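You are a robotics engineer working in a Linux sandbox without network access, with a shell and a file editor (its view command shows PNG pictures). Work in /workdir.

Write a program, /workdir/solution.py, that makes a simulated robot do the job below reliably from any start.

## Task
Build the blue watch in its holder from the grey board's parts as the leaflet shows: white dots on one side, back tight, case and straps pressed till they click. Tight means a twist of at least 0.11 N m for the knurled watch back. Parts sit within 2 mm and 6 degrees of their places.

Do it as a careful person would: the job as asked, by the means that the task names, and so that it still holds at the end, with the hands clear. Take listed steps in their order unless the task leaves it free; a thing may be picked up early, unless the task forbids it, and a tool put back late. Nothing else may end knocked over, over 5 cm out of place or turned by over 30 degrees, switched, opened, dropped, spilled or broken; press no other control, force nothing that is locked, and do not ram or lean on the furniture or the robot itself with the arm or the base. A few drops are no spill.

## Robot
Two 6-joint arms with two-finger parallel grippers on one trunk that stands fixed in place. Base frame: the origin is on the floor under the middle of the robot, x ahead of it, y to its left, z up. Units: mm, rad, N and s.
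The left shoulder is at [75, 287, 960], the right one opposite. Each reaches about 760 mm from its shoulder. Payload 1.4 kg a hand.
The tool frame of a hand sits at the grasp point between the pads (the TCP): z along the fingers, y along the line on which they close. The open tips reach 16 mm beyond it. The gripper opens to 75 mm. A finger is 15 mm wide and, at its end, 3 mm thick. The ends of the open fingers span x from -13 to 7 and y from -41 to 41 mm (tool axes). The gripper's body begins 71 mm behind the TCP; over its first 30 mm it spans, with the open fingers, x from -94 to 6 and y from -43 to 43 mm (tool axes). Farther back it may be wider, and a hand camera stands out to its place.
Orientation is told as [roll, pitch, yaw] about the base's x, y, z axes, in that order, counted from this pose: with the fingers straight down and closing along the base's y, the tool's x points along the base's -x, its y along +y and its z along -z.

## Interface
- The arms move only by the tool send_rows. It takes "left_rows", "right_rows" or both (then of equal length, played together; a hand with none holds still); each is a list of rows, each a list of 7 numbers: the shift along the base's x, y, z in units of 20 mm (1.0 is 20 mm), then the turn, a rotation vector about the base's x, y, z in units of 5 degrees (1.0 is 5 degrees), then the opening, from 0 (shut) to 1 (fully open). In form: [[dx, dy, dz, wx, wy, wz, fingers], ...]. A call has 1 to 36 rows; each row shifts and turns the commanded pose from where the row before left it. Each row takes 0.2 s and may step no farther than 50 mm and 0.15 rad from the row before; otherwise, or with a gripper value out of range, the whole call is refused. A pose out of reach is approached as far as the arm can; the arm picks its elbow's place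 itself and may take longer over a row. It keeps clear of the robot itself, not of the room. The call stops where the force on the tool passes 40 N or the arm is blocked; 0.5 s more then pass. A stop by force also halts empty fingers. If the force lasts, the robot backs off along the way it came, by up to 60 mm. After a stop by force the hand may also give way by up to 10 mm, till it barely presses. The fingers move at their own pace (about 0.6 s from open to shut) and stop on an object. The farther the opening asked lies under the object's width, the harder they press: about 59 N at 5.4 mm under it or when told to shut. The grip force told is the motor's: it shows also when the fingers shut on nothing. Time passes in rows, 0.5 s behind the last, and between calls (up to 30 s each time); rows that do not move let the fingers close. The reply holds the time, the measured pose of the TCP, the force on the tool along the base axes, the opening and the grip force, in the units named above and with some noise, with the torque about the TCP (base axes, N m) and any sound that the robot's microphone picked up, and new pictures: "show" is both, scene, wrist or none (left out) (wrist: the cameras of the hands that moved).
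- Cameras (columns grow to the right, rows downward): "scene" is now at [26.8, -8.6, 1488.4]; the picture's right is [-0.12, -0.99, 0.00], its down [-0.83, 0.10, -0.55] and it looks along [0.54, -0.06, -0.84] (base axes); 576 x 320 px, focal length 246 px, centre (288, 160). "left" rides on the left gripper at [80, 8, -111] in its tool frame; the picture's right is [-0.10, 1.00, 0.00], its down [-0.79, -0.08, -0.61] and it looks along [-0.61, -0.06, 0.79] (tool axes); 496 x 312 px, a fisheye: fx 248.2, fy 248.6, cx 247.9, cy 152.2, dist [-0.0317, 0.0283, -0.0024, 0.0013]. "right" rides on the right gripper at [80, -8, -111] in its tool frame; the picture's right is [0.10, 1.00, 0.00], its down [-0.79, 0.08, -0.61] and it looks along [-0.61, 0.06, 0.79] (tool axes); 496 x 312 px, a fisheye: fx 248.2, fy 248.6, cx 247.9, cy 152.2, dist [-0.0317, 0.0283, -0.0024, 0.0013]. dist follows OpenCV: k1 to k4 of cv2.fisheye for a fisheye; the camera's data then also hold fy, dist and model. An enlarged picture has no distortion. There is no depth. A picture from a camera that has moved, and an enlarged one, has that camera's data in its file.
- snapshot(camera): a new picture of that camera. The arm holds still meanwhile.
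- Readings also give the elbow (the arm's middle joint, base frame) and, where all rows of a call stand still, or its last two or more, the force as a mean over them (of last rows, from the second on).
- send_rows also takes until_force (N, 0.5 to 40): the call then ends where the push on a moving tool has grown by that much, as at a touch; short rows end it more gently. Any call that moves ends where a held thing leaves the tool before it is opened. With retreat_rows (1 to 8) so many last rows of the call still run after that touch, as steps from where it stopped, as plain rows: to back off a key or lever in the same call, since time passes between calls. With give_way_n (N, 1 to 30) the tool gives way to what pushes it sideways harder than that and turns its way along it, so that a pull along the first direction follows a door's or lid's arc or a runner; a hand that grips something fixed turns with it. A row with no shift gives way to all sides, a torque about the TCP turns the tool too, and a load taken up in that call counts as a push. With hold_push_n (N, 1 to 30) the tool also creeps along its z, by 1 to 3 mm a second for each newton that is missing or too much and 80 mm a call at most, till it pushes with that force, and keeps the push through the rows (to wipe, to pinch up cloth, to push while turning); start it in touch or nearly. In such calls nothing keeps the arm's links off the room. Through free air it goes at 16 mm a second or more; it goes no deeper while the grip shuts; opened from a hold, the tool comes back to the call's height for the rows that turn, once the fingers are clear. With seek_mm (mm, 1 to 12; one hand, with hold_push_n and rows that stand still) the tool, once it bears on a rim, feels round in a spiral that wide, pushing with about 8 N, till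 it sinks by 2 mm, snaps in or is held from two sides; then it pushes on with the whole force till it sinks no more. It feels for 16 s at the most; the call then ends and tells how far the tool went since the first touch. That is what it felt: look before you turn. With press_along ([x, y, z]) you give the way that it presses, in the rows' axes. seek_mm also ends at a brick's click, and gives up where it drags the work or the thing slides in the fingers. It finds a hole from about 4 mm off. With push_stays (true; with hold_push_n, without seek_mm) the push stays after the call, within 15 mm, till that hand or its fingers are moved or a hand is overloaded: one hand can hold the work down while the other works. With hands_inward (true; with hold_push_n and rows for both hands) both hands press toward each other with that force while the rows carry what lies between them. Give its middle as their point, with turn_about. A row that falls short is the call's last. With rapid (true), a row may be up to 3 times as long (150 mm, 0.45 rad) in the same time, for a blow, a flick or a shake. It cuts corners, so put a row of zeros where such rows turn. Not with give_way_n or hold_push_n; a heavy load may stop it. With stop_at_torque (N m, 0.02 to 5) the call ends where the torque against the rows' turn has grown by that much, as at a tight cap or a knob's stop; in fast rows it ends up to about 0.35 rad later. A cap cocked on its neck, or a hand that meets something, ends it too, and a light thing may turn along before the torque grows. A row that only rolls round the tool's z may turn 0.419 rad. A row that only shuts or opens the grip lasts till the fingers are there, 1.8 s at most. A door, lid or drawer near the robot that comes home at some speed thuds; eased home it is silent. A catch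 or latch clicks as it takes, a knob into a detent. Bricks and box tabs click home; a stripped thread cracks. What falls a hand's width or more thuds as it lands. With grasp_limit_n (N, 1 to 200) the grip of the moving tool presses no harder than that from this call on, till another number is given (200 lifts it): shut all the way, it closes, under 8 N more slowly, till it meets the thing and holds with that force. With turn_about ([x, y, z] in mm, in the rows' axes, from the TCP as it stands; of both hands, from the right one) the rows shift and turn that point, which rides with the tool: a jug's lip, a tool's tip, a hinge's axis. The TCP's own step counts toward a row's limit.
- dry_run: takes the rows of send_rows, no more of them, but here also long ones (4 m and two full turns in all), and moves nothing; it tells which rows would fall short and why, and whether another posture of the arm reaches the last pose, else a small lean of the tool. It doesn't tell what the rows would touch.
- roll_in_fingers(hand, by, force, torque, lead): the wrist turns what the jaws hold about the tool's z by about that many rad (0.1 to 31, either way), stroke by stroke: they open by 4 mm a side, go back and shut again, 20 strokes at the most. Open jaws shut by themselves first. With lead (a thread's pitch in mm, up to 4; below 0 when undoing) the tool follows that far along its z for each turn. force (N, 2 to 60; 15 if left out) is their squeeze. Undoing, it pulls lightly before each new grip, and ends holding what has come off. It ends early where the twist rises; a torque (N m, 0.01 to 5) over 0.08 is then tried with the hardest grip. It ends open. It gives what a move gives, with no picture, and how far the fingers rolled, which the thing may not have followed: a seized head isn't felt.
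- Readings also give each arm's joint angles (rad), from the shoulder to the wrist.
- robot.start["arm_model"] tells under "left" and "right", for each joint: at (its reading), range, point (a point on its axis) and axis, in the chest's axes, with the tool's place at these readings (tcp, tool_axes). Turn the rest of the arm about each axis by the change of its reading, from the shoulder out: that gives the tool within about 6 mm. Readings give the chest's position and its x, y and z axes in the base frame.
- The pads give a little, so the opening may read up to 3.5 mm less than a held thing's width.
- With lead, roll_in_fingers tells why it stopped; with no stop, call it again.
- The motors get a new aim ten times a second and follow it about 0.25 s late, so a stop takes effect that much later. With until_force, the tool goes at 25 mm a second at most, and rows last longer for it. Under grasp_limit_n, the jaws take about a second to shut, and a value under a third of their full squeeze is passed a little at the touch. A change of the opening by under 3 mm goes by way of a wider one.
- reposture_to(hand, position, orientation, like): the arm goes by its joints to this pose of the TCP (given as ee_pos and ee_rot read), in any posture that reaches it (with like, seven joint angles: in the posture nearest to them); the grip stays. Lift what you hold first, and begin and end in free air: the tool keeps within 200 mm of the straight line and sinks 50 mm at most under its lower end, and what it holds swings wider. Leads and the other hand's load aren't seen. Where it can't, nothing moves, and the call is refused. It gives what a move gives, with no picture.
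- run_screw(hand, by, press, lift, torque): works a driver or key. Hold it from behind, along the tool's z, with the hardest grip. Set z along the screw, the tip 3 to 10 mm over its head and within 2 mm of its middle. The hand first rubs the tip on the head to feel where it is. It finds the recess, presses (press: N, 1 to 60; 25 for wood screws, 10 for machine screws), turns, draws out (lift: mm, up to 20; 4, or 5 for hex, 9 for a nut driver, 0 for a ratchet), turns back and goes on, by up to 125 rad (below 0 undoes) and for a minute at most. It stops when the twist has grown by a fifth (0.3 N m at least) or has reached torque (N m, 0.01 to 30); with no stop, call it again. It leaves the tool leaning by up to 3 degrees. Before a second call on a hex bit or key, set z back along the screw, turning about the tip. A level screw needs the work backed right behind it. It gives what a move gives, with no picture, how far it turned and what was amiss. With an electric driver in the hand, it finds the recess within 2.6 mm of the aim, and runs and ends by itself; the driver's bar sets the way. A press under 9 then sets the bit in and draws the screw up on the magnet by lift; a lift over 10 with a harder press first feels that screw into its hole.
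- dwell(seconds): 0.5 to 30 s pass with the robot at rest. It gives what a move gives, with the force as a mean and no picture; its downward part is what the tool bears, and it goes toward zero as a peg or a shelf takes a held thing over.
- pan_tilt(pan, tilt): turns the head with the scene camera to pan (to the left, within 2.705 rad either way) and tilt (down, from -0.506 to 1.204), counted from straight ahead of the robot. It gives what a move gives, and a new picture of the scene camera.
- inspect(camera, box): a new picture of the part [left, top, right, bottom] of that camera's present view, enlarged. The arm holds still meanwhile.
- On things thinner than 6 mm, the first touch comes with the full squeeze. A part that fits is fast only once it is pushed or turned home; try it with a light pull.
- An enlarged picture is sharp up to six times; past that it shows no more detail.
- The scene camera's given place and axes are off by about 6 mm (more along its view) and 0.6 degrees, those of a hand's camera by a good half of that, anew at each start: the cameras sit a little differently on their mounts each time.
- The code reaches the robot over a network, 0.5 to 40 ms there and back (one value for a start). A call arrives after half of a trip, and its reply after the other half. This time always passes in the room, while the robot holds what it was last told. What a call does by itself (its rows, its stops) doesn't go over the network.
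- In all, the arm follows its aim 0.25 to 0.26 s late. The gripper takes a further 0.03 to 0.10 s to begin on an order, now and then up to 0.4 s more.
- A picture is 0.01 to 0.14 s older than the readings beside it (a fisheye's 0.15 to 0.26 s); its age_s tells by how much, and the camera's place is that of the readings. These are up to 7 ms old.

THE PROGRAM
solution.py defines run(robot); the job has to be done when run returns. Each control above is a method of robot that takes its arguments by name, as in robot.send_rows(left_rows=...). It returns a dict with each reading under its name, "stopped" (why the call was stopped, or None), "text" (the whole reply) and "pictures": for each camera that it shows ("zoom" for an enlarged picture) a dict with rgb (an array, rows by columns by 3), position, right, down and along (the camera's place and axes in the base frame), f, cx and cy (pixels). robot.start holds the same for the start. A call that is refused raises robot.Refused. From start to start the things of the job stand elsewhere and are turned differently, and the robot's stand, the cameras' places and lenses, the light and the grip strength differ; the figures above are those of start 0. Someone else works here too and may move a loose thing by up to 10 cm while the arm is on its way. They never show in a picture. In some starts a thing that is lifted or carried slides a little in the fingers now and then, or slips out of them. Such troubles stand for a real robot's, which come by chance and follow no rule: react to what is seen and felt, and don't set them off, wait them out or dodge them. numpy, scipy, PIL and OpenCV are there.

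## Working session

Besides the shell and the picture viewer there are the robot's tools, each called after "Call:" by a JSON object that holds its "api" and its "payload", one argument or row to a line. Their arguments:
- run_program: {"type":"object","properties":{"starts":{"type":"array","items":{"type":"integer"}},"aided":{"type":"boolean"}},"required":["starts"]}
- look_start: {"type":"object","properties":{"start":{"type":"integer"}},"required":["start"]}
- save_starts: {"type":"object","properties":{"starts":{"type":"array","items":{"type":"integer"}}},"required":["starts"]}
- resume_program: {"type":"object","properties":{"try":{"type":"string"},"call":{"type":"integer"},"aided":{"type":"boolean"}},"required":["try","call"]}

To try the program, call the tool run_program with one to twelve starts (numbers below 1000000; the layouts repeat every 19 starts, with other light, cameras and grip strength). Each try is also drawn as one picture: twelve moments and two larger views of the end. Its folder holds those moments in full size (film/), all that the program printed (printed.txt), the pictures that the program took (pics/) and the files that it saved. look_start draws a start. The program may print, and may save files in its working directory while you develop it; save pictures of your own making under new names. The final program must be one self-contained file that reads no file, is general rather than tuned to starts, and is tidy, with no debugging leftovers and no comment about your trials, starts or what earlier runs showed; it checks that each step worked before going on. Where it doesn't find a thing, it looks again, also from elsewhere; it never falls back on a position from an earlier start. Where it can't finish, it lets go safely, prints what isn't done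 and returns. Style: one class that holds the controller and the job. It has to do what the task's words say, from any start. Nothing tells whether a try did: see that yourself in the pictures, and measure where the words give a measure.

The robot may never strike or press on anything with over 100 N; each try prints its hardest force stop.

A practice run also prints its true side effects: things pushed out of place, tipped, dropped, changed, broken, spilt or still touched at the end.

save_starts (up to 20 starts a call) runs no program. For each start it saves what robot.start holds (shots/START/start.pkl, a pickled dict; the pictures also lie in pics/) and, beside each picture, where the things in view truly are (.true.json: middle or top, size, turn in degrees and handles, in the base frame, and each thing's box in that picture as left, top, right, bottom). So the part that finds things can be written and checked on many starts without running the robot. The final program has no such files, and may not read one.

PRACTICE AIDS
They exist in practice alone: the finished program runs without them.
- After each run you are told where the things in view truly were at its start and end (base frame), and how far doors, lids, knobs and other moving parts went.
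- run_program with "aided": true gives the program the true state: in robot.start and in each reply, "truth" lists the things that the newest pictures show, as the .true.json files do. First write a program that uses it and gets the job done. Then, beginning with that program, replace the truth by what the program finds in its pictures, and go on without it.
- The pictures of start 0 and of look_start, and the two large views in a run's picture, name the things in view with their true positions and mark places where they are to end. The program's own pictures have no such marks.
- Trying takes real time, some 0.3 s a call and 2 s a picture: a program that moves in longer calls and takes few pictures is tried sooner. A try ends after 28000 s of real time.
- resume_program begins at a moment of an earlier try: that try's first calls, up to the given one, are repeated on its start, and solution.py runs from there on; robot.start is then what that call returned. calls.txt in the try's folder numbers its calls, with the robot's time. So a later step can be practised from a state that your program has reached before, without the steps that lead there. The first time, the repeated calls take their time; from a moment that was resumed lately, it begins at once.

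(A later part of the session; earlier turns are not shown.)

```bash
cd /workdir && sed -n 1,420p src/d_job.py
```

```text
# ----------------------------------------------------------------------------------- the job

def part(kind, width, tips, home, seat, entry, play, proud=0.0, press=None, grip=0.0, middle=0.0,
         turns=range(0, 360, 15)):
    """How a part is handled.

    kind: whether it 'lies' in the open, is 'sunk' in the case, 'clicks' or 'screws' home.
    width: between the fingers. tips: height of the fingertips over its underside. home: its rest
    on the board. seat: its pose in the holder. entry: the height over the seat at which it, or
    the fingers, meet the watch. play: how far off it may be let go. proud: how high it stands
    till it is pressed or screwed home. press: the height, the opening and the angles at which the
    fingertips press it. grip, middle: where along its y the left and the right hand take it.
    turns: the angles from which it can be taken.
    """
    return SimpleNamespace(kind=kind, width=width, tips=tips, home=home and pose((*home, 14)), seat=seat, entry=entry,
                           play=play, proud=proud, press=press, grip=grip, middle=middle, turns=turns)


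STRAP = dict(entry=4.7, play=0.35, proud=1.4, press=(4.4, 13.0, [-90]), grip=-2.5, turns=(90, 270))
PARTS = {
    'bezel': part('lies', 42, 1.0, (55.5, 85), pose((0, 0, 13.44)), entry=3.5, play=0.8),
    'case': part('clicks', 40.3, 6.5, None, pose((0, 0, 15.15)), entry=3.8, play=0.5, proud=1.7,
                 press=(11.9, 35.0, [-90]), turns=[a + b for a in (90, 270) for b in range(-40, 41, 10)]),
    'display': part('sunk', 35, 1.5, (55.5, -85), pose((0, 0, 16.1)), entry=10.6, play=0.45,
                    press=(8.2, 17.0, [-10, -30])),
    'ring': part('sunk', 35, 2.0, (-11.5, 85), pose((0, 0, 20.25)), entry=6.3, play=0.6, press=(4.2, 28.5, [-90])),
    'back': part('screws', 41.8, 2.8, (-11.5, 10), pose((0, 0, 24.71)), entry=6.0, play=0.45, proud=1.1,
                 press=(7.0, 24.0, [-90])),
    'buckle strap': part('clicks', 20, 0.8, (-12, -40), pose((0, -32.5, 21.15)), middle=-34, **STRAP),
    'holed strap': part('clicks', 20, 0.8, (-62, 20), pose((0, 32.5, 21.15), 180), middle=-45, **STRAP),
}
TWIST = 0.2                         # N m asked for the back
STROKE, STROKE_LEAN = 190, -15      # of the hand on the back; this lean puts the wrist right over it
EASING = (2.6, -0.6, -3.8)          # gaps at which the fingers halt on the back, as a jolt turns the display under it
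HANDS = {'left': 'holder', 'right': 'board'}                            # what each arm takes its bearings from
PARKED = {'left': pose((260, 500, 980), 0, -10) @ DOWN, 'right': pose((220, -530, 980), -40, -10) @ DOWN}
GAZES = ((0, 1.05, 330), (-0.4, 1.0, 420), (0.4, 1.0, 420), (0, 0.95, 420))   # pan, tilt and the pixels looked at
TABLE = 780.0
FEET = {'holder': 1.7, 'board': 0.0}                                    # heights of their frames over the table
TABLE_IN_FRONT = 90.0               # from the holder's middle to the table's edge
CARRY_HEIGHT = TABLE + 80           # of the TCP: clear of all that lies about, yet so low that a slip does no harm
RESERVE = 8.0                       # an arm that is nearer to its full stretch follows badly
FULL_OPENING, SPARE = 75.0, 11.0    # the widest opening, and how much wider than a part the fingers go
TOUCH, HARDEST_PRESS = 6.0, 28.0    # N; the first is more than the joints' friction shows
LEVEL = 1.7                         # the tilt up to which a part counts as lying flat in the case
DIRECT = 6.0                        # the cost of a grasp under which the left hand takes a part itself
SWING = np.array([0.05, 0.06, 0.1, 0.1, 0.1, 0.12])                     # how far each joint turns in one row
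STICTION = np.array([0.004, 0.009, 0.006, 0.006, 0.006, 0.005])         # how far each joint may trail its command
JOINT_SCATTER = np.array([0.004, 0.002, 0.002, 0.0015, 0.0015, 0.002])  # the first joint also has play
ARM_DOUBT = np.array([8.0, 8.0, 15.0])                                  # how far off an arm may be away from its plate
LYING_FLAT = (10, 10, 0.3, 0.2, 0.2, 10)
HAND_BODY = np.vstack([lattice([-94, -44, 6], [-43, 0, 43], [-71, -101]), lattice([60, 105], [-25, 25], [-90, -130])])


def hand_points(width):
    """Points on the fingers, the gripper's body and its camera."""
    end, higher = FINGER_SECTIONS[:2]
    tips = np.vstack([end + share * (higher - end) for share in (0, 0.25, 0.5, 1)])
    return np.vstack([*on_fingers(np.vstack([tips, (tips[:2] + tips[2:4]) / 2]), width), HAND_BODY])


def grasp(name, along, turn, lean):
    """The tool's pose on a part. It leans about the line on which the fingers close, one corner lowest."""
    contact = np.clip(0.6 - lean / 4, -3.5, 4.8)
    low_corner = max((6 - contact) * -np.sin(np.radians(lean)), (contact + 4.8) * np.sin(np.radians(lean)))
    return pose((0, along, PARTS[name].tips + low_corner), turn, lean) @ DOWN @ pose((-contact, 0, -16))


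def best_change(miss, slopes):
    """The joint change that takes a miss under 1 most surely, given that a joint which moves at all jumps."""
    best = np.inf, None
    for used in lattice(*[(0, 1)] * 6)[1:]:
        change = np.linalg.lstsq(slopes * used, miss, rcond=None)[0] * used
        scatter = used * (JOINT_SCATTER ** 2 + np.maximum(0.004 - np.abs(change), 0) ** 2)
        left = norm(miss - slopes @ change)
        cost = left ** 2 + scatter @ (slopes ** 2).sum(0) + 1000 * (left > 0.9)
        if cost < best[0]:
            best = cost, change
    return best[1]


class WatchBuilder:
    """The controller of both arms and the job that they do."""

    def __init__(self, robot):
        self.robot, self.reply = robot, robot.start
        self.errors = {hand: NO_ERROR for hand in HANDS}            # how each tool stands off its readings
        self.mounts = {hand: inv(self.reading(hand)) @ camera_pose(robot.start['pictures'][hand]) for hand in HANDS}
        self.leads = {hand: np.zeros(6) for hand in HANDS}          # where each joint's command lies in its stiction
        self.lags = {hand: np.zeros(6) for hand in HANDS}           # what each joint fell behind since it swung free
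        self.openings = {hand: FULL_OPENING for hand in HANDS}
        self.scene_picture = robot.start['pictures']['scene']
        self.scene_error = 0.0                                      # how far the scene camera sits off along its view
        self.gazes = list(GAZES)                                    # the likeliest first
        self.edge = None                                            # x of the table's front edge
        self.places = {}                                            # poses of the things that lie about
        self.built = {}                                             # the parts put in, and how each lies off its seat
        self.case_shift = np.eye(4)                                 # how the case lies off its seat
        self.held = None                                            # the hand, its part and that part's pose in it
        self.misses = []                                            # tool poses at which a part was sought in vain
        self.todo = list(PARTS)
        self.clicked = False                                        # whether the first of these was heard to click home

    # ---- moving

    def call(self, control, **arguments):
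        reply = getattr(self.robot, control)(**arguments)
        heard = str(reply.get('heard'))
        if self.todo and PARTS[self.todo[0]].kind == 'clicks' and ('snap' in heard or 'click' in heard):
            self.clicked = True
            self.built.setdefault(self.todo[0], np.eye(4))
        if control != 'inspect':
            self.reply = reply
        return reply

    def reading(self, hand):
        """The tool's pose as read. The joint angles tell its turn more finely than its own reading does."""
        side, angles = 1 if hand == 'right' else -1, np.delete(self.reply[hand + '_joint angles'], 2)
        tool = forward(hand, (angles - (0, 0, 0, 0, np.pi / 2, 0)) * (side, 1, 1, 1, -side, -side))
        tool[:3, 3] = self.reply[hand + '_ee_pos']
        return tool

    def joints(self, hand):
        return inverse(hand, self.reading(hand))[0]

    def joints_for(self, hand, tool):
        return inverse(hand, tool, self.errors[hand], RESERVE)[0]

    def tool(self, hand, q=None):
        """The tool's true pose as reckoned, now or at other joint angles."""
        return forward(hand, self.joints(hand) if q is None else q, self.errors[hand])

    def push(self, hand):
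        """The force with which the tool bears down."""
        return self.reply[hand + '_wrist_force'][2]

    def touching(self, hand):
        return norm(np.multiply(self.reply[hand + '_wrist_force'], (0.7, 0.7, 1))) > TOUCH

    def correct(self, hand, change):
        """Takes up that the tool truly stands off its reckoned pose by a change."""
        q, true = self.joints(hand), change @ self.tool(hand)
        self.errors[hand] = least_squares(lambda error: difference(true, forward(hand, q, error)),
                                          self.errors[hand], method='lm').x

    def send(self, hand, steps, **feeling):
        """Sends steps (shifts and rotation vectors) as rows, and raises if they fail or the held part is lost."""
        opening = self.openings[hand] / FULL_OPENING
        rows = np.array([[*(step[:3] / 20), *(np.degrees(step[3:]) / 5), opening] for step in steps]).tolist()
        for first in range(0, len(rows), 36):
            self.call('send_rows', show='none', **{hand + '_rows': rows[first:first + 36]}, **feeling)
            stop = self.reply['stopped']
            if stop:
                self.lags[hand] = np.zeros(6)
            if self.held and self.held.hand == hand and self.reply[hand + '_width'] < PARTS[self.held.name].width - 8:
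                name, self.held = self.held.name, None
                raise RuntimeError(f'the {name} slipped out of the {hand} hand')
            if stop and not feeling and (self.held or 'left the tool' not in stop):
                raise RuntimeError(f'the {hand} arm was {stop}')

    def follow(self, hand, path, pace=25.0, still=2, **feeling):
        """Moves through joint angles. The command keeps the lead over the arm that it has now."""
        steps, last = [], forward(hand, self.joints(hand))
        for q in path:
            goal = forward(hand, q)
            step = difference(goal, last)
            count = int(max(norm(step[:3]) / pace, norm(step[3:]) / 0.13)) + 1
            steps, last = steps + [step / count] * count, goal
        self.send(hand, steps + [np.zeros(6)] * still, **feeling)
        if not self.reply['stopped']:
            trail = path[-1] - self.joints(hand)
            self.leads[hand] = np.clip(self.leads[hand] + trail, -STICTION, STICTION)
            self.lags[hand] = self.lags[hand] + trail

    def move(self, hand, goal, pace=25.0, still=2):
        self.follow(hand, [self.joints_for(hand, goal)], pace, still)

    def relax(self, hand):
        """Takes back what the command has run ahead of an arm that bears on something."""
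        if self.push(hand) > TOUCH / 2 or self.touching(hand):
            self.follow(hand, [self.joints(hand) - self.lags[hand]], pace=10, still=1)

    def rise(self, hand, height):
        """Goes straight up till the TCP is at least at a height."""
        self.relax(hand)
        start = self.tool(hand)
        for _ in range(4):
            if self.tool(hand)[2, 3] > height - 4:
                return
            self.move(hand, raised(start, height - start[2, 3]), pace=12, still=1)

    def travel(self, hand, goal):
        """Rises clear of the things, swings over by the joints and sinks to the goal."""
        self.rise(hand, CARRY_HEIGHT)
        q0, q1 = self.joints(hand), self.joints_for(hand, raised(goal, max(CARRY_HEIGHT - goal[2, 3], 0)))
        start, above = self.tool(hand), self.tool(hand, q1)
        path = []
        for share in np.linspace(0, 1, int((np.abs(q1 - q0) / SWING).max()) + 2)[1:]:
            between = self.tool(hand, q0 + share * (q1 - q0))
            lowest = start[2, 3] + share * (above[2, 3] - start[2, 3])
            path.append(self.joints_for(hand, self.clear_of_leaflet(raised(between, max(lowest - between[2, 3], 0)))))
        self.follow(hand, path + [q1])
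        self.lags[hand] = np.zeros(6)
        self.settle(hand, above, 3, 4)
        if above[2, 3] > goal[2, 3] + 1:
            self.settle(hand, goal, 2.5, 2.5)

    def clear_of_leaflet(self, tool):
        """A pose drawn back toward the robot as far as keeps the hand well away from the standing leaflet."""
        if 'leaflet' not in self.places:
            return tool
        points = apply(inv(self.places['leaflet']) @ tool, hand_points(FULL_OPENING))
        beside = np.maximum(np.abs(points[:, 1]) - SHAPES['leaflet'].high[1] - 35, 0)
        return pose((-1.2 * max((65 - points[:, 2] - 2.5 * beside).max(), 0), 0, 0)) @ tool

    def settle(self, hand, goal, sideways, upright, degrees=1.5, point=(0, 0, 16), above=0.0, floor=0.0, tries=25):
        """Corrects the command until a point of the tool rests within the tolerances of its goal.

        The joints stick and then jump, so each step moves only those that promise a gain. With a
        height above, the point stops that much short, on the arc by which the shoulder alone
        would bring it down to the goal. Where the point dips under a floor or the hand touches
        something, it is left there.
        """
        at = pose(point)
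        scale = 1 / np.r_[sideways, sideways, upright, np.radians(degrees) * np.ones(3)]
        for count in range(tries + 1):
            q = self.joints(hand)
            now = self.tool(hand) @ at
            slopes = np.array([difference(self.tool(hand, q + step) @ at, now) * 1000 for step in np.eye(6) / 1000]).T
            miss = difference(goal @ at, now)
            if above:
                arc = slopes[:, 1] / slopes[2, 1] - np.eye(6)[2]
                miss, slopes = miss - arc * miss[2] + np.eye(6)[2] * above, slopes - np.outer(arc, slopes[2])
            miss, slopes = miss * scale, slopes * scale[:, None]
            there = max(norm(miss[:2]), abs(miss[2]), norm(miss[3:])) < 1
            if there or count == tries or count and now[2, 3] < floor or self.touching(hand):
                return there
            change = best_change(miss, slopes)
            far = np.abs(change).max() > 0.06
            if far:
                change = self.joints_for(hand, raised(goal, above)) - q
            way, lead = np.sign(change), self.leads[hand]
            slack = np.maximum(0.6 * STICTION - way * lead, 0)
            step = way * (slack + np.maximum(np.abs(change) - 0.003, 0.0015))
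            self.follow(hand, [q + step], pace=8, still=3 if far else 1)

    def set_fingers(self, hand, opening, rows=3, **feeling):
        self.openings[hand] = opening
        self.send(hand, [np.zeros(6)] * rows, **feeling)

    def park(self, hand):
        if norm(self.tool(hand)[:3, 3] - PARKED[hand][:3, 3]) > 30:
            self.rise(hand, CARRY_HEIGHT + 40)
            self.travel(hand, PARKED[hand])

    # ---- looking

    def scene_view(self, centre, width):
        """The scene camera's enlarged picture, so many of its pixels wide, around a point."""
        whole = self.scene_picture
        size = np.array(whole['rgb'].shape[1::-1])
        ray = apply(inv(camera_pose(whole)), np.array([centre], float))[0]
        aside, extent = ray[:2] / ray[2], size * width / size[0]
        corner = np.clip(np.array([whole['cx'], whole['cy']]) + whole['f'] * aside - extent / 2, 0, size - extent)
        picture = self.call('inspect', camera='scene', box=np.r_[corner, corner + extent].tolist())['pictures']['zoom']
        return make_view(picture, camera_pose(picture) @ pose((0, 0, self.scene_error)), IN_THE_OPEN)

    def hand_view(self, hand, centre, radius, masked=True, gloom=IN_SHADE):
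        """A hand camera's enlarged picture of a ball around a point."""
        whole, tool = self.robot.start['pictures'][hand], self.tool(hand)
        camera = tool @ self.mounts[hand]
        size = np.array(whole['rgb'].shape[1::-1])
        ray = apply(inv(camera), np.array([centre], float))[0]
        aside = ray[:2] / norm(ray[:2]) * np.arctan2(norm(ray[:2]), ray[2])
        extent = np.clip(2 * whole['f'] * np.arctan(radius / norm(ray)), size[0] / 6, size[1])
        corner = np.clip(np.array([whole['cx'], whole['cy']]) + whole['f'] * aside - extent / 2, 0, size - extent)
        picture = self.call('inspect', camera=hand, box=np.r_[corner, corner + extent].tolist())['pictures']['zoom']
        view = make_view(picture, camera, gloom)
        if masked:
            mask_fingers(view, tool, self.reply[hand + '_width'])
        return view

    def seat(self, name):
        """Where a part belongs: the bezel and the case in the holder, the others on the case as it lies."""
        return self.places['holder'] @ (np.eye(4) if name == 'bezel' else self.case_shift) @ PARTS[name].seat

    def things(self, without=()):
        """The shapes and poses of all that lies on the table or in the holder."""
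        poses = {**self.places, **{name: self.seat(name) @ shift for name, shift in self.built.items()}}
        return [(SHAPES[name], where) for name, where in poses.items() if name not in without]

    def hiding(self, where, *names):
        """The parts, other than the named ones, that may hide a thing at a pose."""
        others = [(thing, place) for thing, place in self.things((*names, 'board', 'leaflet', 'holder'))
                  if norm(place[:2, 3] - where[:2, 3]) < 150]
        if self.held and self.held.name not in names:
            others.append((SHAPES[self.held.name], self.tool(self.held.hand) @ self.held.pose))
        return others

    def find_plate(self, name, view, centre):
        """The pose and the score of the holder or the board, at the height that its size in the picture tells."""
        guesses = [pose(centre + (0, 0, FEET[name]), yaw) for yaw in range(0, 360, 6)]
        rough = levelled(search([view], SHAPES[name], guesses, (200, 400), LYING_FLAT, tries=4)[0])
        close, findings = self.scene_view(rough[:3, 3], SHAPES[name].high[0] + 80), []
        for flip in (0, 180):
            guesses = [at_height(close, rough, rough[2, 3] + z) @ pose(yaw=flip + yaw)
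                       for z in spread(18, 9) for yaw in spread(9, 1.5)]
            findings.append(search([close], SHAPES[name], guesses, 15, (10, 10, 20, 1, 1, 10), tries=2))
        return better(*findings)

    def survey(self):
        """Finds the holder, the board and the leaflet with the scene camera, and how far off that camera sits."""
        for hand in HANDS:
            self.park(hand)
        for _ in GAZES:
            pan, tilt, width = self.gazes[0]
            self.scene_picture = self.call('pan_tilt', pan=pan, tilt=tilt)['pictures']['scene']
            centre = apply(pose(yaw=np.degrees(pan)), np.array([[520, 0, TABLE]]))[0]
            view = self.scene_view(centre, width)
            found = {name: self.find_plate(name, view, centre) for name in FEET}
            if min(score for _, score in found.values()) > 1.5:
                break
            self.gazes.append(self.gazes.pop(0))
        else:
            raise RuntimeError('the holder and the board are not to be seen')
        error = np.mean([TABLE + FEET[name] - where[2, 3] for name, (where, _) in found.items()]) / view.camera[2, 2]
        shift = pose(error * view.camera[:3, 2])
        self.scene_error, view.camera = self.scene_error + error, shift @ view.camera
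        for name, (where, _) in found.items():
            self.places[name] = at_height(view, shift @ where, TABLE + FEET[name])
        holder = self.places['holder'][:3, 3]
        guesses = [pose(holder + (90, 90, 0), yaw, -54) for yaw in spread(24, 4)]
        self.places['leaflet'] = search([view], SHAPES['leaflet'], guesses, (100, 200), (10, 10, 0.3, 2, 2, 10))[0]
        self.edge = self.edge or holder[0] - TABLE_IN_FRONT

    def ground(self, place):
        """The height of what lies under a place: the table, the board or the holder's plate."""
        for name in FEET:
            plate, (x, y, _) = SHAPES[name].solids[0], apply(inv(self.places[name]), np.array([place], float))[0]
            if abs(x) < plate.high[0] and abs(y) < plate.high[1]:
                return TABLE + FEET[name] + plate.high[2]
        return TABLE

    def align(self, hand, view, known, where):
        """Corrects an arm's reckoned pose, and a view of its camera, by where a known thing was seen."""
        self.correct(hand, known @ inv(where))
        view.camera = known @ inv(where) @ view.camera

    def register(self, hand, view, reach, turn=0):
        """Takes an arm's bearings from its camera's view of the holder or the board; tells if it saw it."""
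        thing, known, leans = SHAPES[HANDS[hand]], self.places[HANDS[hand]], spread(0.8 * turn, 4)
        guesses = [known @ pose((0, 0, z), yaw, pitch, roll)
                   for z, yaw, pitch, roll in lattice(spread(reach / 4, 5 + turn), spread(turn, 2.5), leans, leans)]
        doubt = (reach,) * 3 + (turn + 1,) * 3
        where, score = search([view], thing, guesses, reach, doubt, self.hiding(known), 2 + int(turn / 2))
        if score > 1.3:
            self.align(hand, view, known, where)
        return score > 1.3

    def register_closely(self, view, reach):
        """As register, for the left arm at the watch: the nest around the watch has the last word."""
        if not self.register('left', view, reach):
            return False
        known, windows = self.places['holder'], (1.5, 1.0, 1.0, 0.6, 0.6, 0.4, 0.3)
        where = fit([view], SHAPES['nest'], known, (5, 5, 5, 1, 1, 1), self.hiding(known), windows)
        self.align('left', view, known, where)
        return True

    def register_past_strap(self, name, view, reach):
        """As register, where a strap and the fingers hide much of the holder: the watch in it then counts too."""
        known = self.places['holder']
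        hiding = [(SHAPES[name], self.tool('left') @ self.held.pose if self.held else self.seat(name))]
        watch = joined(view, [(SHAPES['holder'], known), *self.things((*self.places, 'display', 'ring', name))])
        if reach > 5:
            guesses = [raised(known, z) for z in spread(3, 1)]
            where, score = search([view], watch, guesses, reach, (2, 2, 1, 0.5, 0.5, 0.5), hiding, 4, 0.6)
        else:
            where, score = search([view], watch, [known], reach, (2, 2, 0.15, 0.2, 0.2, 0.5), hiding, 1, 0.6)
        if score > 0.5:
            self.align('left', view, known, where)
        return score > 0.5

    def overlook(self, hand):
        """Brings a hand's camera high over the holder or the board."""
        centre = self.places[HANDS[hand]][:3, 3]
        yaw = -60 if hand == 'left' else np.degrees(np.arctan2(*(centre - ARM_BASE[hand])[1::-1]))
        self.travel(hand, pose(centre + (0, 0, 120), yaw) @ pose((-45, 0, 0), pitch=-20) @ DOWN)

    def calibrate(self, hand):
        """Learns where a hand's camera sits against its fingers, and where the arm truly is."""
        self.errors[hand], self.openings[hand] = NO_ERROR, 45.0
        self.overlook(hand)
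        for aside in (30, -60, 30):
            tool = self.tool(hand)
            view = self.hand_view(hand, apply(tool, np.array([[0, 0, 2]]))[0], 42, masked=False)
            shift, score = finger_shift(view, tool, self.reply[hand + '_width'])
            if score > 0.55:
                self.mounts[hand] = pose(shift) @ self.mounts[hand]
                break
            self.travel(hand, pose((0, aside, 0)) @ tool)
        else:
            raise RuntimeError(f'the {hand} fingers are not to be seen')
        for turn in (5, 9):
            if self.register(hand, self.hand_view(hand, self.places[HANDS[hand]][:3, 3], 190), 40, turn):
                return self.park(hand)
        raise RuntimeError(f'the {hand} camera does not find the {HANDS[hand]}')

    def table_views(self):
        """Pictures of the table with their middles: first from the scene camera, then from each hand."""
        board = self.places['board'][:3, 3]
        for aside in (0, 300, -250):
            yield self.scene_view(board + (0, aside, 0), 192), board + (0, aside, 0)
        for hand, name in HANDS.items():
            self.overlook(hand)
            view = self.hand_view(hand, self.places[name][:3, 3], 250, gloom=IN_THE_OPEN)
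            self.park(hand)
            yield view, np.r_[board[0], self.places[name][1, 3], TABLE]

    def spot_near(self, name, view, guess, reach):
```

```bash
cd /workdir && sed -n 420,905p src/d_job.py
```

```text
    def spot_near(self, name, view, guess, reach):
        """Notes a part's pose if a picture shows it lying near a guess."""
        where, score = search([view], SHAPES[name], [guess], reach, LYING_FLAT, tries=1)
        if score > SHAPES[name].likely:
            self.places[name] = levelled(where)

    def spot_on_rests(self):
        """Notes the parts that lie on their rests on the board, and forgets where the others were."""
        view = self.scene_view(self.places['board'][:3, 3], 192)
        for name, spec in PARTS.items():
            self.places.pop(name, None)
            if spec.home is not None and name not in self.built:
                self.spot_near(name, view, self.places['board'] @ spec.home, 8)

    def spot(self, name):
        """Looks for a part anywhere on the table as far back as the board. A place where it was missed counts less."""
        thing, findings = SHAPES[name], []
        for view, middle in self.table_views():
            for other, place in self.things(('board', 'leaflet', 'holder')):
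                if other.paints[0][1] == thing.paints[0][1]:
                    mask(view, place, other.edges[:, :3])
            guesses = [pose(middle + (-10, 0, 3), yaw) for yaw in (range(0, 360, 10) if thing.turns else [0])]
            where, score = search([view], thing, guesses, (155, 290), LYING_FLAT, tries=5)
            where = at_height(view, where, self.ground(where[:3, 3]))
            doubt = 0.25 * any(norm((where - missed)[:2, 3]) < 20 for missed in self.misses)
            if score > 1.0:
                findings.append((where, score - doubt))
            if score - doubt > thing.sure:
                break
        if findings:
            self.places[name] = better(*findings)[0]

    def see(self, hand, name, reach):
        """Measures a lying part with a hand's camera; tells if it saw it. If flat, it gives the arm its bearings."""
        thing, known = SHAPES[name], self.places[name]
        others = self.hiding(known, name)
        views = [self.hand_view(hand, apply(known, (thing.low + thing.high)[None] / 2)[0], thing.size / 2 + reach + 5)]
        yaws = spread(0.6 * reach, 5) if thing.turns else [0]
        guesses = [known @ pose((0, 0, z), yaw) for z in spread(reach / 3, 3) for yaw in yaws]
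        where, score = search(views, thing, guesses, reach, (5, 5, 5, 3, 3, 5), others)
        if score < 1.65:
            guesses = [levelled(known) @ pose((0, 0, z), yaw, pitch, roll) for z in (-6, 0, 6) for yaw in yaws
                       for pitch in spread(12, 12) for roll in spread(12, 12)]
            leaning = search(views, thing, guesses, max(reach, 16), (5, 5, 5, 8, 8, 5), others, 6)
            where, score = better((where, score), leaning)
        if score < thing.likely:
            return False
        where = facing(views, thing, where, others)
        if tilt_of(where) < 3.5:
            shift = pose(np.clip((known - where)[:3, 3], -ARM_DOUBT, ARM_DOUBT))
            self.correct(hand, shift)
            where = shift @ levelled(where)
        self.places[name] = where
        return True

    def see_held(self, view):
        """Measures the pose of the held part in the fingers; tells if it saw it."""
        thing, tool = SHAPES[self.held.name], self.tool(self.held.hand)
        known = tool @ self.held.pose
        where, score = search([view], thing, [known], 2.5, (2, 2, 2, 2, 2, 2), tries=1)
        if score < 1.3:
            pivot = tool @ pose((0, 0, 14))
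            guesses = [pivot @ pose((0, 0, z), pitch=lean) @ inv(pivot) @ known
                       for z in spread(4, 2) for lean in spread(20, 5)]
            where, score = better((where, score), search([view], thing, guesses, 10, (3, 3, 3, 4, 4, 4)))
        if score > 0.9:
            self.held.pose = inv(tool) @ where
        return score > 0.9

    def see_watch(self, name, reach):
        """Looks at a part's seat, and measures the holder, the case in it and a held part in that one picture."""
        centre = (self.seat(name) + self.seat('case'))[:3, 3] / 2
        if self.held:
            centre[2] = (self.tool('left') @ self.held.pose)[2, 3] - 4
        view = self.hand_view('left', centre, 62)
        crowded = 'strap' in name and self.reply['left_width'] < 25
        if not (crowded and self.register_past_strap(name, view, reach) or self.register_closely(view, reach)):
            raise RuntimeError('the holder is not where it was')
        if self.held and not self.see_held(view):
            raise RuntimeError(f'the {name} does not sit in the fingers as it should')
        if 'case' in self.built and name != 'case' and not crowded:
            self.see_case(view, closed='strap' in name)
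        return view

    def see_case(self, view, closed):
        """Measures how the case lies in the holder, where it has some play."""
        seat = self.places['holder'] @ PARTS['case'].seat
        thing, left_out = (SHAPES['closed case'], ('case', 'back')) if closed else (SHAPES['case'], ('case',))
        others = self.hiding(seat, *left_out)
        where, score = search([view], thing, [seat], 3 if closed else 2, (1, 1, 0.2, 0.15, 0.15, 1), others, 1)
        if score < 0.7 and self.reply['left_width'] > 45:
            raise RuntimeError('the case has left its seat')
        self.case_shift = flattened(inv(self.places['holder']) @ where)

    # ---- planning

    def strain(self, hand, tools):
        """A cost for each tool pose that grows toward the end of the arm's reach and of the wrist's range."""
        cost = 0
        for height in (0, 30):
            q, spare = inverse(hand, raised(tools, height), self.errors[hand])
            room = (WRIST_LIMITS - np.abs(q[..., 3:])).min(-1)
            stretched = 6 * ramp(spare, 35, RESERVE) ** 2 + 12 * ramp(spare, 2 * RESERVE, RESERVE) ** 2
            bent = 4 * ramp(room, 0.3, 0.05) ** 2
            cost = np.maximum(cost, np.where((spare < RESERVE) | (room < 0.05), np.inf, stretched + bent))
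        return cost

    def clearance(self, points, without):
        """For each set of points, the least distance to the things."""
        least = np.full(points.shape[:-2], np.inf)
        for thing, where in self.things(without):
            local = apply(inv(where), points)
            near = (np.maximum(thing.low - local, local - thing.high).max(-1) < 30).any(-1)
            least[near] = np.minimum(least[near], distance(thing.solids, local[near]).min(-1))
        return least

    def crowding(self, name, tools):
        """A cost for how near the open hand comes to other things on its way down to each pose."""
        points = apply(tools, hand_points(PARTS[name].width + SPARE)) + (0, 0, 3)
        return (30 * ramp(self.clearance(points, (name,)), 2, -3)
                + 2 * ramp(self.clearance(points + (0, 0, 8), (name,)), 9, 2)
                + 10 * ramp(self.clearance(points[:, -len(HAND_BODY):], ()), 25, 0))

    def at_seat(self, name, turns):
        """Poses of the left tool on a seated part, turned against the holder by some angles, and their costs."""
        ways = lattice(np.array(turns) - yaw_of(PARTS[name].seat), range(0, -26, -5))
        tools = np.array([grasp(name, PARTS[name].grip, *way) for way in ways])
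        return tools, (ways[:, 1] / 20) ** 2 + self.strain('left', self.seat(name) @ tools)

    def grasps(self, hand, name):
        """The ways in which a hand can hold a part, as poses of the tool on it, and their costs."""
        spec = PARTS[name]
        if hand == 'right':
            ways = lattice(spec.turns, range(-35, 26, 5))
            return np.array([grasp(name, spec.middle, *way) for way in ways]), (ways[:, 1] / 20) ** 2
        tools, cost = self.at_seat(name, [-90])
        turns = [0] if SHAPES[name].turns else spec.turns
        return np.vstack([pose(yaw=turn) @ tools for turn in turns]), np.tile(cost, len(turns))

    def relays(self, name):
        """Free poses for a part on the table, and what it costs to get it from each into the left hand."""
        rows = lattice(self.edge + np.array([22, 30, 45, 65, 90]), [self.places['board'][1, 3] - 210, *spread(180, 20)],
                       range(0, 360, 15))
        spots = np.array([pose((x, y, TABLE), yaw) for x, y, yaw in rows]) @ pose((0, -PARTS[name].middle, 0))
        outline = apply(spots, thinned(SHAPES[name].edges[:, :3], 80))
        room, brink = self.clearance(outline, (name,)), outline[..., 0].min(-1) - self.edge
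        free = (room > 11) & (brink > 0)
        spots, cost = spots[free], (4 * ramp(room, 30, 11) ** 2 + 4 * ramp(brink, 20, 0) ** 2)[free]
        tools, grasp_cost = self.grasps('left', name)
        direct = cost + (grasp_cost + self.strain('left', spots[:, None] @ tools)).min(1)
        tools, grasp_cost = self.grasps('right', name)
        strain = self.strain('right', spots[:, None] @ tools)
        regrasped = cost + 8 + (grasp_cost + strain + (strain + direct[:, None]).min(0)).min(1)
        return spots, np.minimum(np.minimum(direct, regrasped), cost + 60)

    def plan(self, hand, name):
        """The best grasp on a part where it lies, and its cost."""
        tools, cost = self.grasps(hand, name)
        goals = self.places[name] @ tools
        cost = cost + self.strain(hand, goals) + self.crowding(name, goals)
        for missed in self.misses:
            alike = np.abs(goals[:, :3, 1] @ missed[:3, 1]) > 0.94
            cost += 12 * alike * (norm(goals[:, :3, 3] - missed[:3, 3], axis=1) < 20)
        if hand == 'right' and cost.min() < np.inf:
            tools, cost = tools[cost < np.inf], cost[cost < np.inf]
            spots, onward = self.relays(name)
            cost += (onward[:, None] + self.strain(hand, spots[:, None] @ tools)).min(0)
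        return tools[cost.argmin()], cost.min()

    # ---- handling

    def grip(self, hand, name, goal, halts=()):
        """Shuts the fingers if the hand has got near enough to its goal, and tells whether they hold a loose part.

        They halt on the way at some gaps, counted from the part's width.
        """
        miss = (goal - self.tool(hand))[:3, 3]
        self.relax(hand)
        if norm(miss[:2]) < 5 and abs(miss[2]) < 5:
            for gap in halts:
                self.set_fingers(hand, PARTS[name].width + gap, 1)
            self.set_fingers(hand, 0.0)
            if abs(self.reply[hand + '_width'] - PARTS[name].width + 1.5) < 3 and not self.clicked:
                return True
            self.let_go(hand, name)
        return False

    def take(self, hand, name):
        """Grips a lying part and lifts it, unless it turns out to lie the other way round."""
        self.openings[hand] = PARTS[name].width + SPARE
        bearings, supposed, tool = self.errors[hand], self.places[name], None
        for height, reach in ((45, 25), (14, 8)):
            best, cost = self.plan(hand, name)
            tool = best if cost < np.inf else tool
            if tool is None:
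                raise RuntimeError(f'the {hand} hand cannot get at the {name}')
            self.travel(hand, raised(self.places[name] @ tool, height))
            if not self.see(hand, name, reach):
                self.misses.append(self.places[name] @ tool)
                raise RuntimeError(f'the {name} is not where it was')
            if supposed[:3, 0] @ self.places[name][:3, 0] < 0:
                self.errors[hand] = bearings
                return
        goal = self.places[name] @ tool
        if self.crowding(name, goal[None])[0] > 5:
            self.set_fingers(hand, PARTS[name].width + 4)
        self.settle(hand, raised(goal, 4), 1.2, 2)
        self.settle(hand, goal, 1.0, 0.8)
        if not self.grip(hand, name, goal):
            self.misses.append(goal)
            raise RuntimeError(f'the {hand} hand missed the {name}')
        where = inv(self.tool(hand)) @ self.places.pop(name)
        centred = pose((0, -where[1, 3], 0)) @ where
        if not SHAPES[name].turns:
            centred = centred @ pose(yaw=yaw_of(inv(centred) @ DOWN) + 90)
        self.held = SimpleNamespace(hand=hand, name=name, pose=centred)
        self.rise(hand, CARRY_HEIGHT)
        self.errors[hand] = bearings

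    def let_go(self, hand, name):
        self.held = None
        self.set_fingers(hand, PARTS[name].width + SPARE - 2)

    def put_down(self):
        """Sets the held part on the table, feeling for it, and takes the hand out of the way."""
        hand, name = self.held.hand, self.held.name
        spots, cost = self.relays(name)
        tools = spots @ inv(self.held.pose)
        spot = spots[(cost + self.strain(hand, tools) + self.crowding(name, tools)).argmin()]
        self.travel(hand, raised(spot, 30) @ inv(self.held.pose))
        self.see_held(self.hand_view(hand, (self.tool(hand) @ self.held.pose)[:3, 3], SHAPES[name].size))
        self.settle(hand, raised(spot, 12) @ inv(self.held.pose), 2, 3)
        for _ in range(8):
            before = self.tool(hand)
            self.move(hand, raised(before, -5), pace=3, still=1)
            if before[2, 3] - self.tool(hand)[2, 3] < 2 and self.push(hand) > 0.6 * TOUCH:
                break
        self.relax(hand)
        where = self.tool(hand) @ self.held.pose
        self.let_go(hand, name)
        self.places[name] = raised(flattened(where), TABLE)
        self.park(hand)
        self.spot_near(name, self.scene_view(spot[:3, 3], 40 + SHAPES[name].size * 1.4), self.places[name], 15)
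        self.correct(hand, pose(np.clip((self.places[name] - where)[:3, 3], -ARM_DOUBT, ARM_DOUBT)))

    def fetch(self, name):
        """Gets a part into the left hand, by way of the right one where that is needed."""
        if name not in self.places:
            raise RuntimeError(f'the {name} is not to be seen')
        for count in range(6):
            cost = self.plan('left', name)[1]
            direct = count > 2 or cost < DIRECT or cost < self.plan('right', name)[1] + 4
            self.park('right' if direct else 'left')
            self.take('left' if direct else 'right', name)
            if self.held and direct:
                return
            if self.held:
                self.put_down()
        raise RuntimeError(f'the {name} does not get into the left hand')

    # ---- building

    def entry(self):
        """The height over its seat at which the held part, or the fingers around it, meet the watch."""
        spec = PARTS[self.held.name]
        tips = apply(inv(self.held.pose), on_fingers(FINGER_SECTIONS[0], spec.width))[..., 2].min()
        if tips < -3.5:
            raise RuntimeError(f'the {self.held.name} has slid in the fingers')
        return spec.entry + (max(0.3 - tips, 0) if spec.kind == 'sunk' else 0)

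    def aim(self, name):
        """Brings the held part to rest just over what guides it into its seat."""
        spec, gap = PARTS[name], 2.3
        degrees = np.array([2.3, 2.3, 1.8 if SHAPES[name].turns else 10])
        catching = self.seat(name)[2, 3] + spec.entry - 1 if spec.kind == 'screws' else 0.0    # where threads meet
        self.see_watch(name, 15)
        for count in range(12):
            play, height = spec.play + 0.06 * count, self.entry() + gap
            limits = (0.8 * play, 1.3, degrees) if count else (1.2, 1.5, 0.8)
            goal = raised(self.seat(name), height if count else height + 1) @ inv(self.held.pose)
            settled = self.settle('left', goal, *limits, self.held.pose[:3, 3], floor=catching, tries=12)
            if self.push('left') > TOUCH / 2:
                gap = min(gap + 0.8, 4.5)
            elif not settled and gap < 3.5:
                gap += 0.4
            self.see_watch(name, 5)
            where = self.tool('left') @ self.held.pose
            miss = difference(where, self.seat(name))
            aimed = norm(miss[:2]) < play and miss[2] < height + 2.2 and norm(np.degrees(miss[3:]) / degrees) < 1.1
            if aimed or self.clicked or where[2, 3] < catching and norm(miss[:2]) < 2.5:
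                return
            if self.touching('left'):
                self.rise('left', self.tool('left')[2, 3] + 10)
        raise RuntimeError(f'the {name} does not come to rest over its seat')

    def drop_in(self, name):
        """Lets the held part go over its seat. After a mishap there it may have slipped in, or caught on the watch."""
        held = self.held
        self.travel('left', raised(self.seat(name), PARTS[name].entry + 14) @ inv(held.pose))
        try:
            self.aim(name)
        except RuntimeError:
            miss = difference(self.tool('left') @ held.pose, self.seat(name))
            near = norm(miss[:2]) < 4 and miss[2] < PARTS[name].entry + 6
            if not (self.clicked or near and (PARTS[name].proud or not self.held)):
                raise
        self.relax('left')
        self.let_go('left', name)
        self.built[name] = np.eye(4)

    def examine(self, name):
        """Looks from two sides at a part that was put in, and tells its pose."""
        thing, spec, views = SHAPES[name], PARTS[name], []
        self.rise('left', CARRY_HEIGHT)
        self.openings['left'] = 65.0
        for yaw, back in ((-20, 35), (-90, 0)):
            over = self.places['holder'] @ pose(spec.seat[:3, 3] * (1, 0.5, 0) + (0, 0, 62), yaw)
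            self.travel('left', over @ pose((-back, 0, 0), pitch=-5) @ DOWN)
            views.append(self.see_watch(name, 12))
        seat = self.seat(name)
        others, yaws = self.hiding(seat, name), spread(20, 10) if thing.turns and spec.kind == 'sunk' else [0]
        guesses = [seat @ pose((0, 0, z), yaw) for z in {0.0, spec.proud} for yaw in yaws]
        seated, score = search(views, thing, guesses, 1.5, (1, 1, 1, 1, 1, 2), others, 1)
        if self.clicked:
            return seated
        guesses = [seat @ pose((0, 0, z), yaw, pitch, roll)
                   for z in (2, 5, 8) for yaw in yaws for pitch in spread(8, 8) for roll in spread(8, 8)]
        where, score = better((seated, score + 0.03), search(views, thing, guesses, 8, (2, 2, 2, 4, 4, 4), others))
        if score < 1.15:
            del self.built[name]
            raise RuntimeError(f'the {name} is not to be seen in the holder')
        return facing(views, thing, where, others)

    def in_seat(self, name, where, fastened, count):
        """Whether a part lies in its seat, ready to be fastened if it needs that. Less is asked with each attempt."""
        spec, miss = PARTS[name], difference(where, self.seat(name))
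        if spec.kind == 'sunk':
            limits = np.array([1.9, 0.75, LEVEL, 1.1]) + count * np.array([0, 0.015, 0.04, 0.15])
        else:
            limits = (1.9, spec.proud + (2.2 if spec.kind == 'clicks' and not fastened else 1.2), 3.4, 5)
        return all(np.array([norm(miss[:2]), miss[2], tilt_of(where), abs(np.degrees(miss[5]))]) < limits)

    def bear_down(self, name, tool, force):
        """Lowers the left tool through a pose over a part's seat till it meets a force, or the part clicks.

        Only the shoulder turns, which leaves the other joints stuck where they were aimed.
        """
        self.travel('left', raised(self.seat(name) @ tool, 9))
        for reach in (12, 5):
            self.see_watch(name, reach)
            self.settle('left', self.seat(name) @ tool, 0.6, 2, above=4)
        for _ in range(28):
            if self.clicked or self.push('left') > force:
                break
            self.follow('left', [self.joints('left') + (0, 0.008, 0, 0, 0, 0)], still=1)

    def press(self, name, height, force):
        """Presses with the fingertips on a part that stands so high over its seat."""
        spec = PARTS[name]
        top, self.openings['left'], turns = spec.press
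        tools, cost = self.at_seat(name, turns)
        self.bear_down(name, raised(tools[cost.argmin()], top + height - spec.tips), force)

    def pinch(self, where):
        """Frees a display that is wedged in the case: a light grip on the block on its back sets it level."""
        corner = pose(apply(where, np.array([[0.6, 7.0, 7.6]]))[0], yaw_of(where) - 90, -30)
        tool = inv(self.seat('display')) @ corner @ DOWN @ pose((-6.3, 0, -16))
        self.openings['left'] = 19.5
        self.bear_down('display', tool, 3.5)
        if self.tool('left')[2, 3] < (self.seat('display') @ tool)[2, 3] - 0.3:
            self.set_fingers('left', 0.0, 7, grasp_limit_n=12)
            self.set_fingers('left', 19.5, grasp_limit_n=200)

    def nudge(self, name, where, force):
        """Presses on a part that lies askew in the case, and rubs it toward its low side or turns it true."""
        miss, downhill = difference(where, self.seat(name)), where[:2, 2]
        self.press(name, miss[2] + 10 * norm(downhill), force)
        start, centre = self.tool('left'), pose(where[:3, 3])
        if tilt_of(where) > LEVEL:
            change = pose((*(5 * downhill / norm(downhill)), 0))
        else:
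            change = pose((*-miss[:2], 0), -1.4 * (np.degrees(miss[5]) + np.sign(miss[5])) * SHAPES[name].turns)
        for _ in range(9 if tilt_of(where) > LEVEL else 2):
            self.move('left', centre @ change @ inv(centre) @ start, pace=1.5, still=1)
            if (self.tool('left') @ inv(start) @ centre - centre)[:2, 3] @ change[:2, 3] > 15:
                break

    def stroke(self):
        """Grips the back and turns it, bearing down on it, till the twist rises; tells the angle turned."""
        bearing = np.degrees(np.arctan2(*(self.seat('back')[:3, 3] - ARM_BASE['left'])[1::-1]))
        wound_back = bearing + STROKE / 2 - yaw_of(self.seat('back'))
        tool = pose((0, 0, 3.6), wound_back, STROKE_LEAN) @ DOWN @ pose((-1.5, 0, -16))
        self.openings['left'] = PARTS['back'].width + SPARE
        self.travel('left', raised(self.seat('back') @ tool, 14))
        self.see_watch('back', 12)
        self.settle('left', raised(self.seat('back') @ tool, 3), 1, 1.5)
        self.see_watch('back', 5)
        self.settle('left', self.seat('back') @ tool, 0.55, 0.8, 1.0)
        if not self.grip('left', 'back', self.seat('back') @ tool, EASING):
            raise RuntimeError('the left hand missed the back')
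        start, centre = self.tool('left'), pose(self.seat('back')[:3, 3])
        path = [self.joints_for('left', centre @ pose(yaw=-turn) @ inv(centre) @ start)
                for turn in np.linspace(0, STROKE, 34)]
        self.follow('left', path, still=1, hold_push_n=3, press_along=[0, 0, -1], stop_at_torque=TWIST)
        turned, stop = (yaw_of(start @ inv(self.tool('left'))) + 60) % 360 - 60, str(self.reply['stopped'])
        self.openings['left'] = PARTS['back'].width + SPARE
        self.move('left', raised(self.tool('left'), 20), pace=5)
        return turned if 'torque' in stop else STROKE

    def screw(self):
        """Turns the back till the twist ends two strokes running at their start, or the fingers must be slipping."""
        turns = []
        while sum(turns) < 7 * STROKE and len(turns) < 14 and (len(turns) < 2 or turns[-2] > 15 or turns[-1] > 6):
            turns.append(self.stroke())

    def mount(self, name):
        """Does one step of the leaflet, going on from where an earlier attempt at it ended."""
        spec, fastened = PARTS[name], False
        for count in range(13):
            if name not in self.built:
                self.fetch(name)
                self.drop_in(name)
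                fastened = False
            where = self.examine(name)
            right, miss = self.clicked or self.in_seat(name, where, fastened, count), difference(where, self.seat(name))
            if right and name == 'case':
                self.case_shift = flattened(inv(self.places['holder']) @ where)
            if right and 'strap' in name:
                self.built[name] = flattened(inv(self.seat(name)) @ where)
            if self.clicked or right and (not spec.proud or fastened and miss[2] < 0.2 + 0.05 * count):
                return
            if right and spec.kind == 'clicks':
                self.press(name, max(miss[2], spec.proud), HARDEST_PRESS)
            elif right:
                self.screw()
            elif name == 'display' and LEVEL < tilt_of(where) < 9 and norm(miss[:2]) < 2.5 and count % 4 < 3:
                self.pinch(where)
            elif spec.kind in ('sunk', 'screws') and norm(miss[:2]) < 6:
                self.nudge(name, where, 4 + 2 * (count % 3))
            else:
                del self.built[name]
                self.places[name] = where
            fastened = right
            self.relax('left')
        raise RuntimeError(f'the {name} does not go home')

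    def take_stock(self):
        """Frees the hands, and finds the things and the arms' true poses anew."""
        self.survey()
        if self.held:
            self.put_down()
        for hand in HANDS:
            self.calibrate(hand)
        self.spot_on_rests()
        for name in PARTS:
            if name not in self.built and name not in self.places:
                self.spot(name)

    def withdraw(self):
        """Puts down what is still held and takes both hands away."""
        for _ in range(3):
            try:
                if self.held:
                    self.put_down()
                for hand in HANDS:
                    self.park(hand)
                return
            except (RuntimeError, ValueError, self.robot.Refused) as mishap:
                print(f'While withdrawing, {mishap}.')

    def build(self):
        for _ in range(10):
            try:
                self.take_stock()
                while self.todo:
                    self.mount(self.todo[0])
                    self.todo, self.clicked = self.todo[1:], False
                break
            except (RuntimeError, ValueError, self.robot.Refused) as mishap:
                print(f'Looking again, since {mishap}.')
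        self.withdraw()
        print(f'Not done: {", ".join(self.todo)}.' if self.todo else 'The watch is built.')


def run(robot):
    WatchBuilder(robot).build()
```

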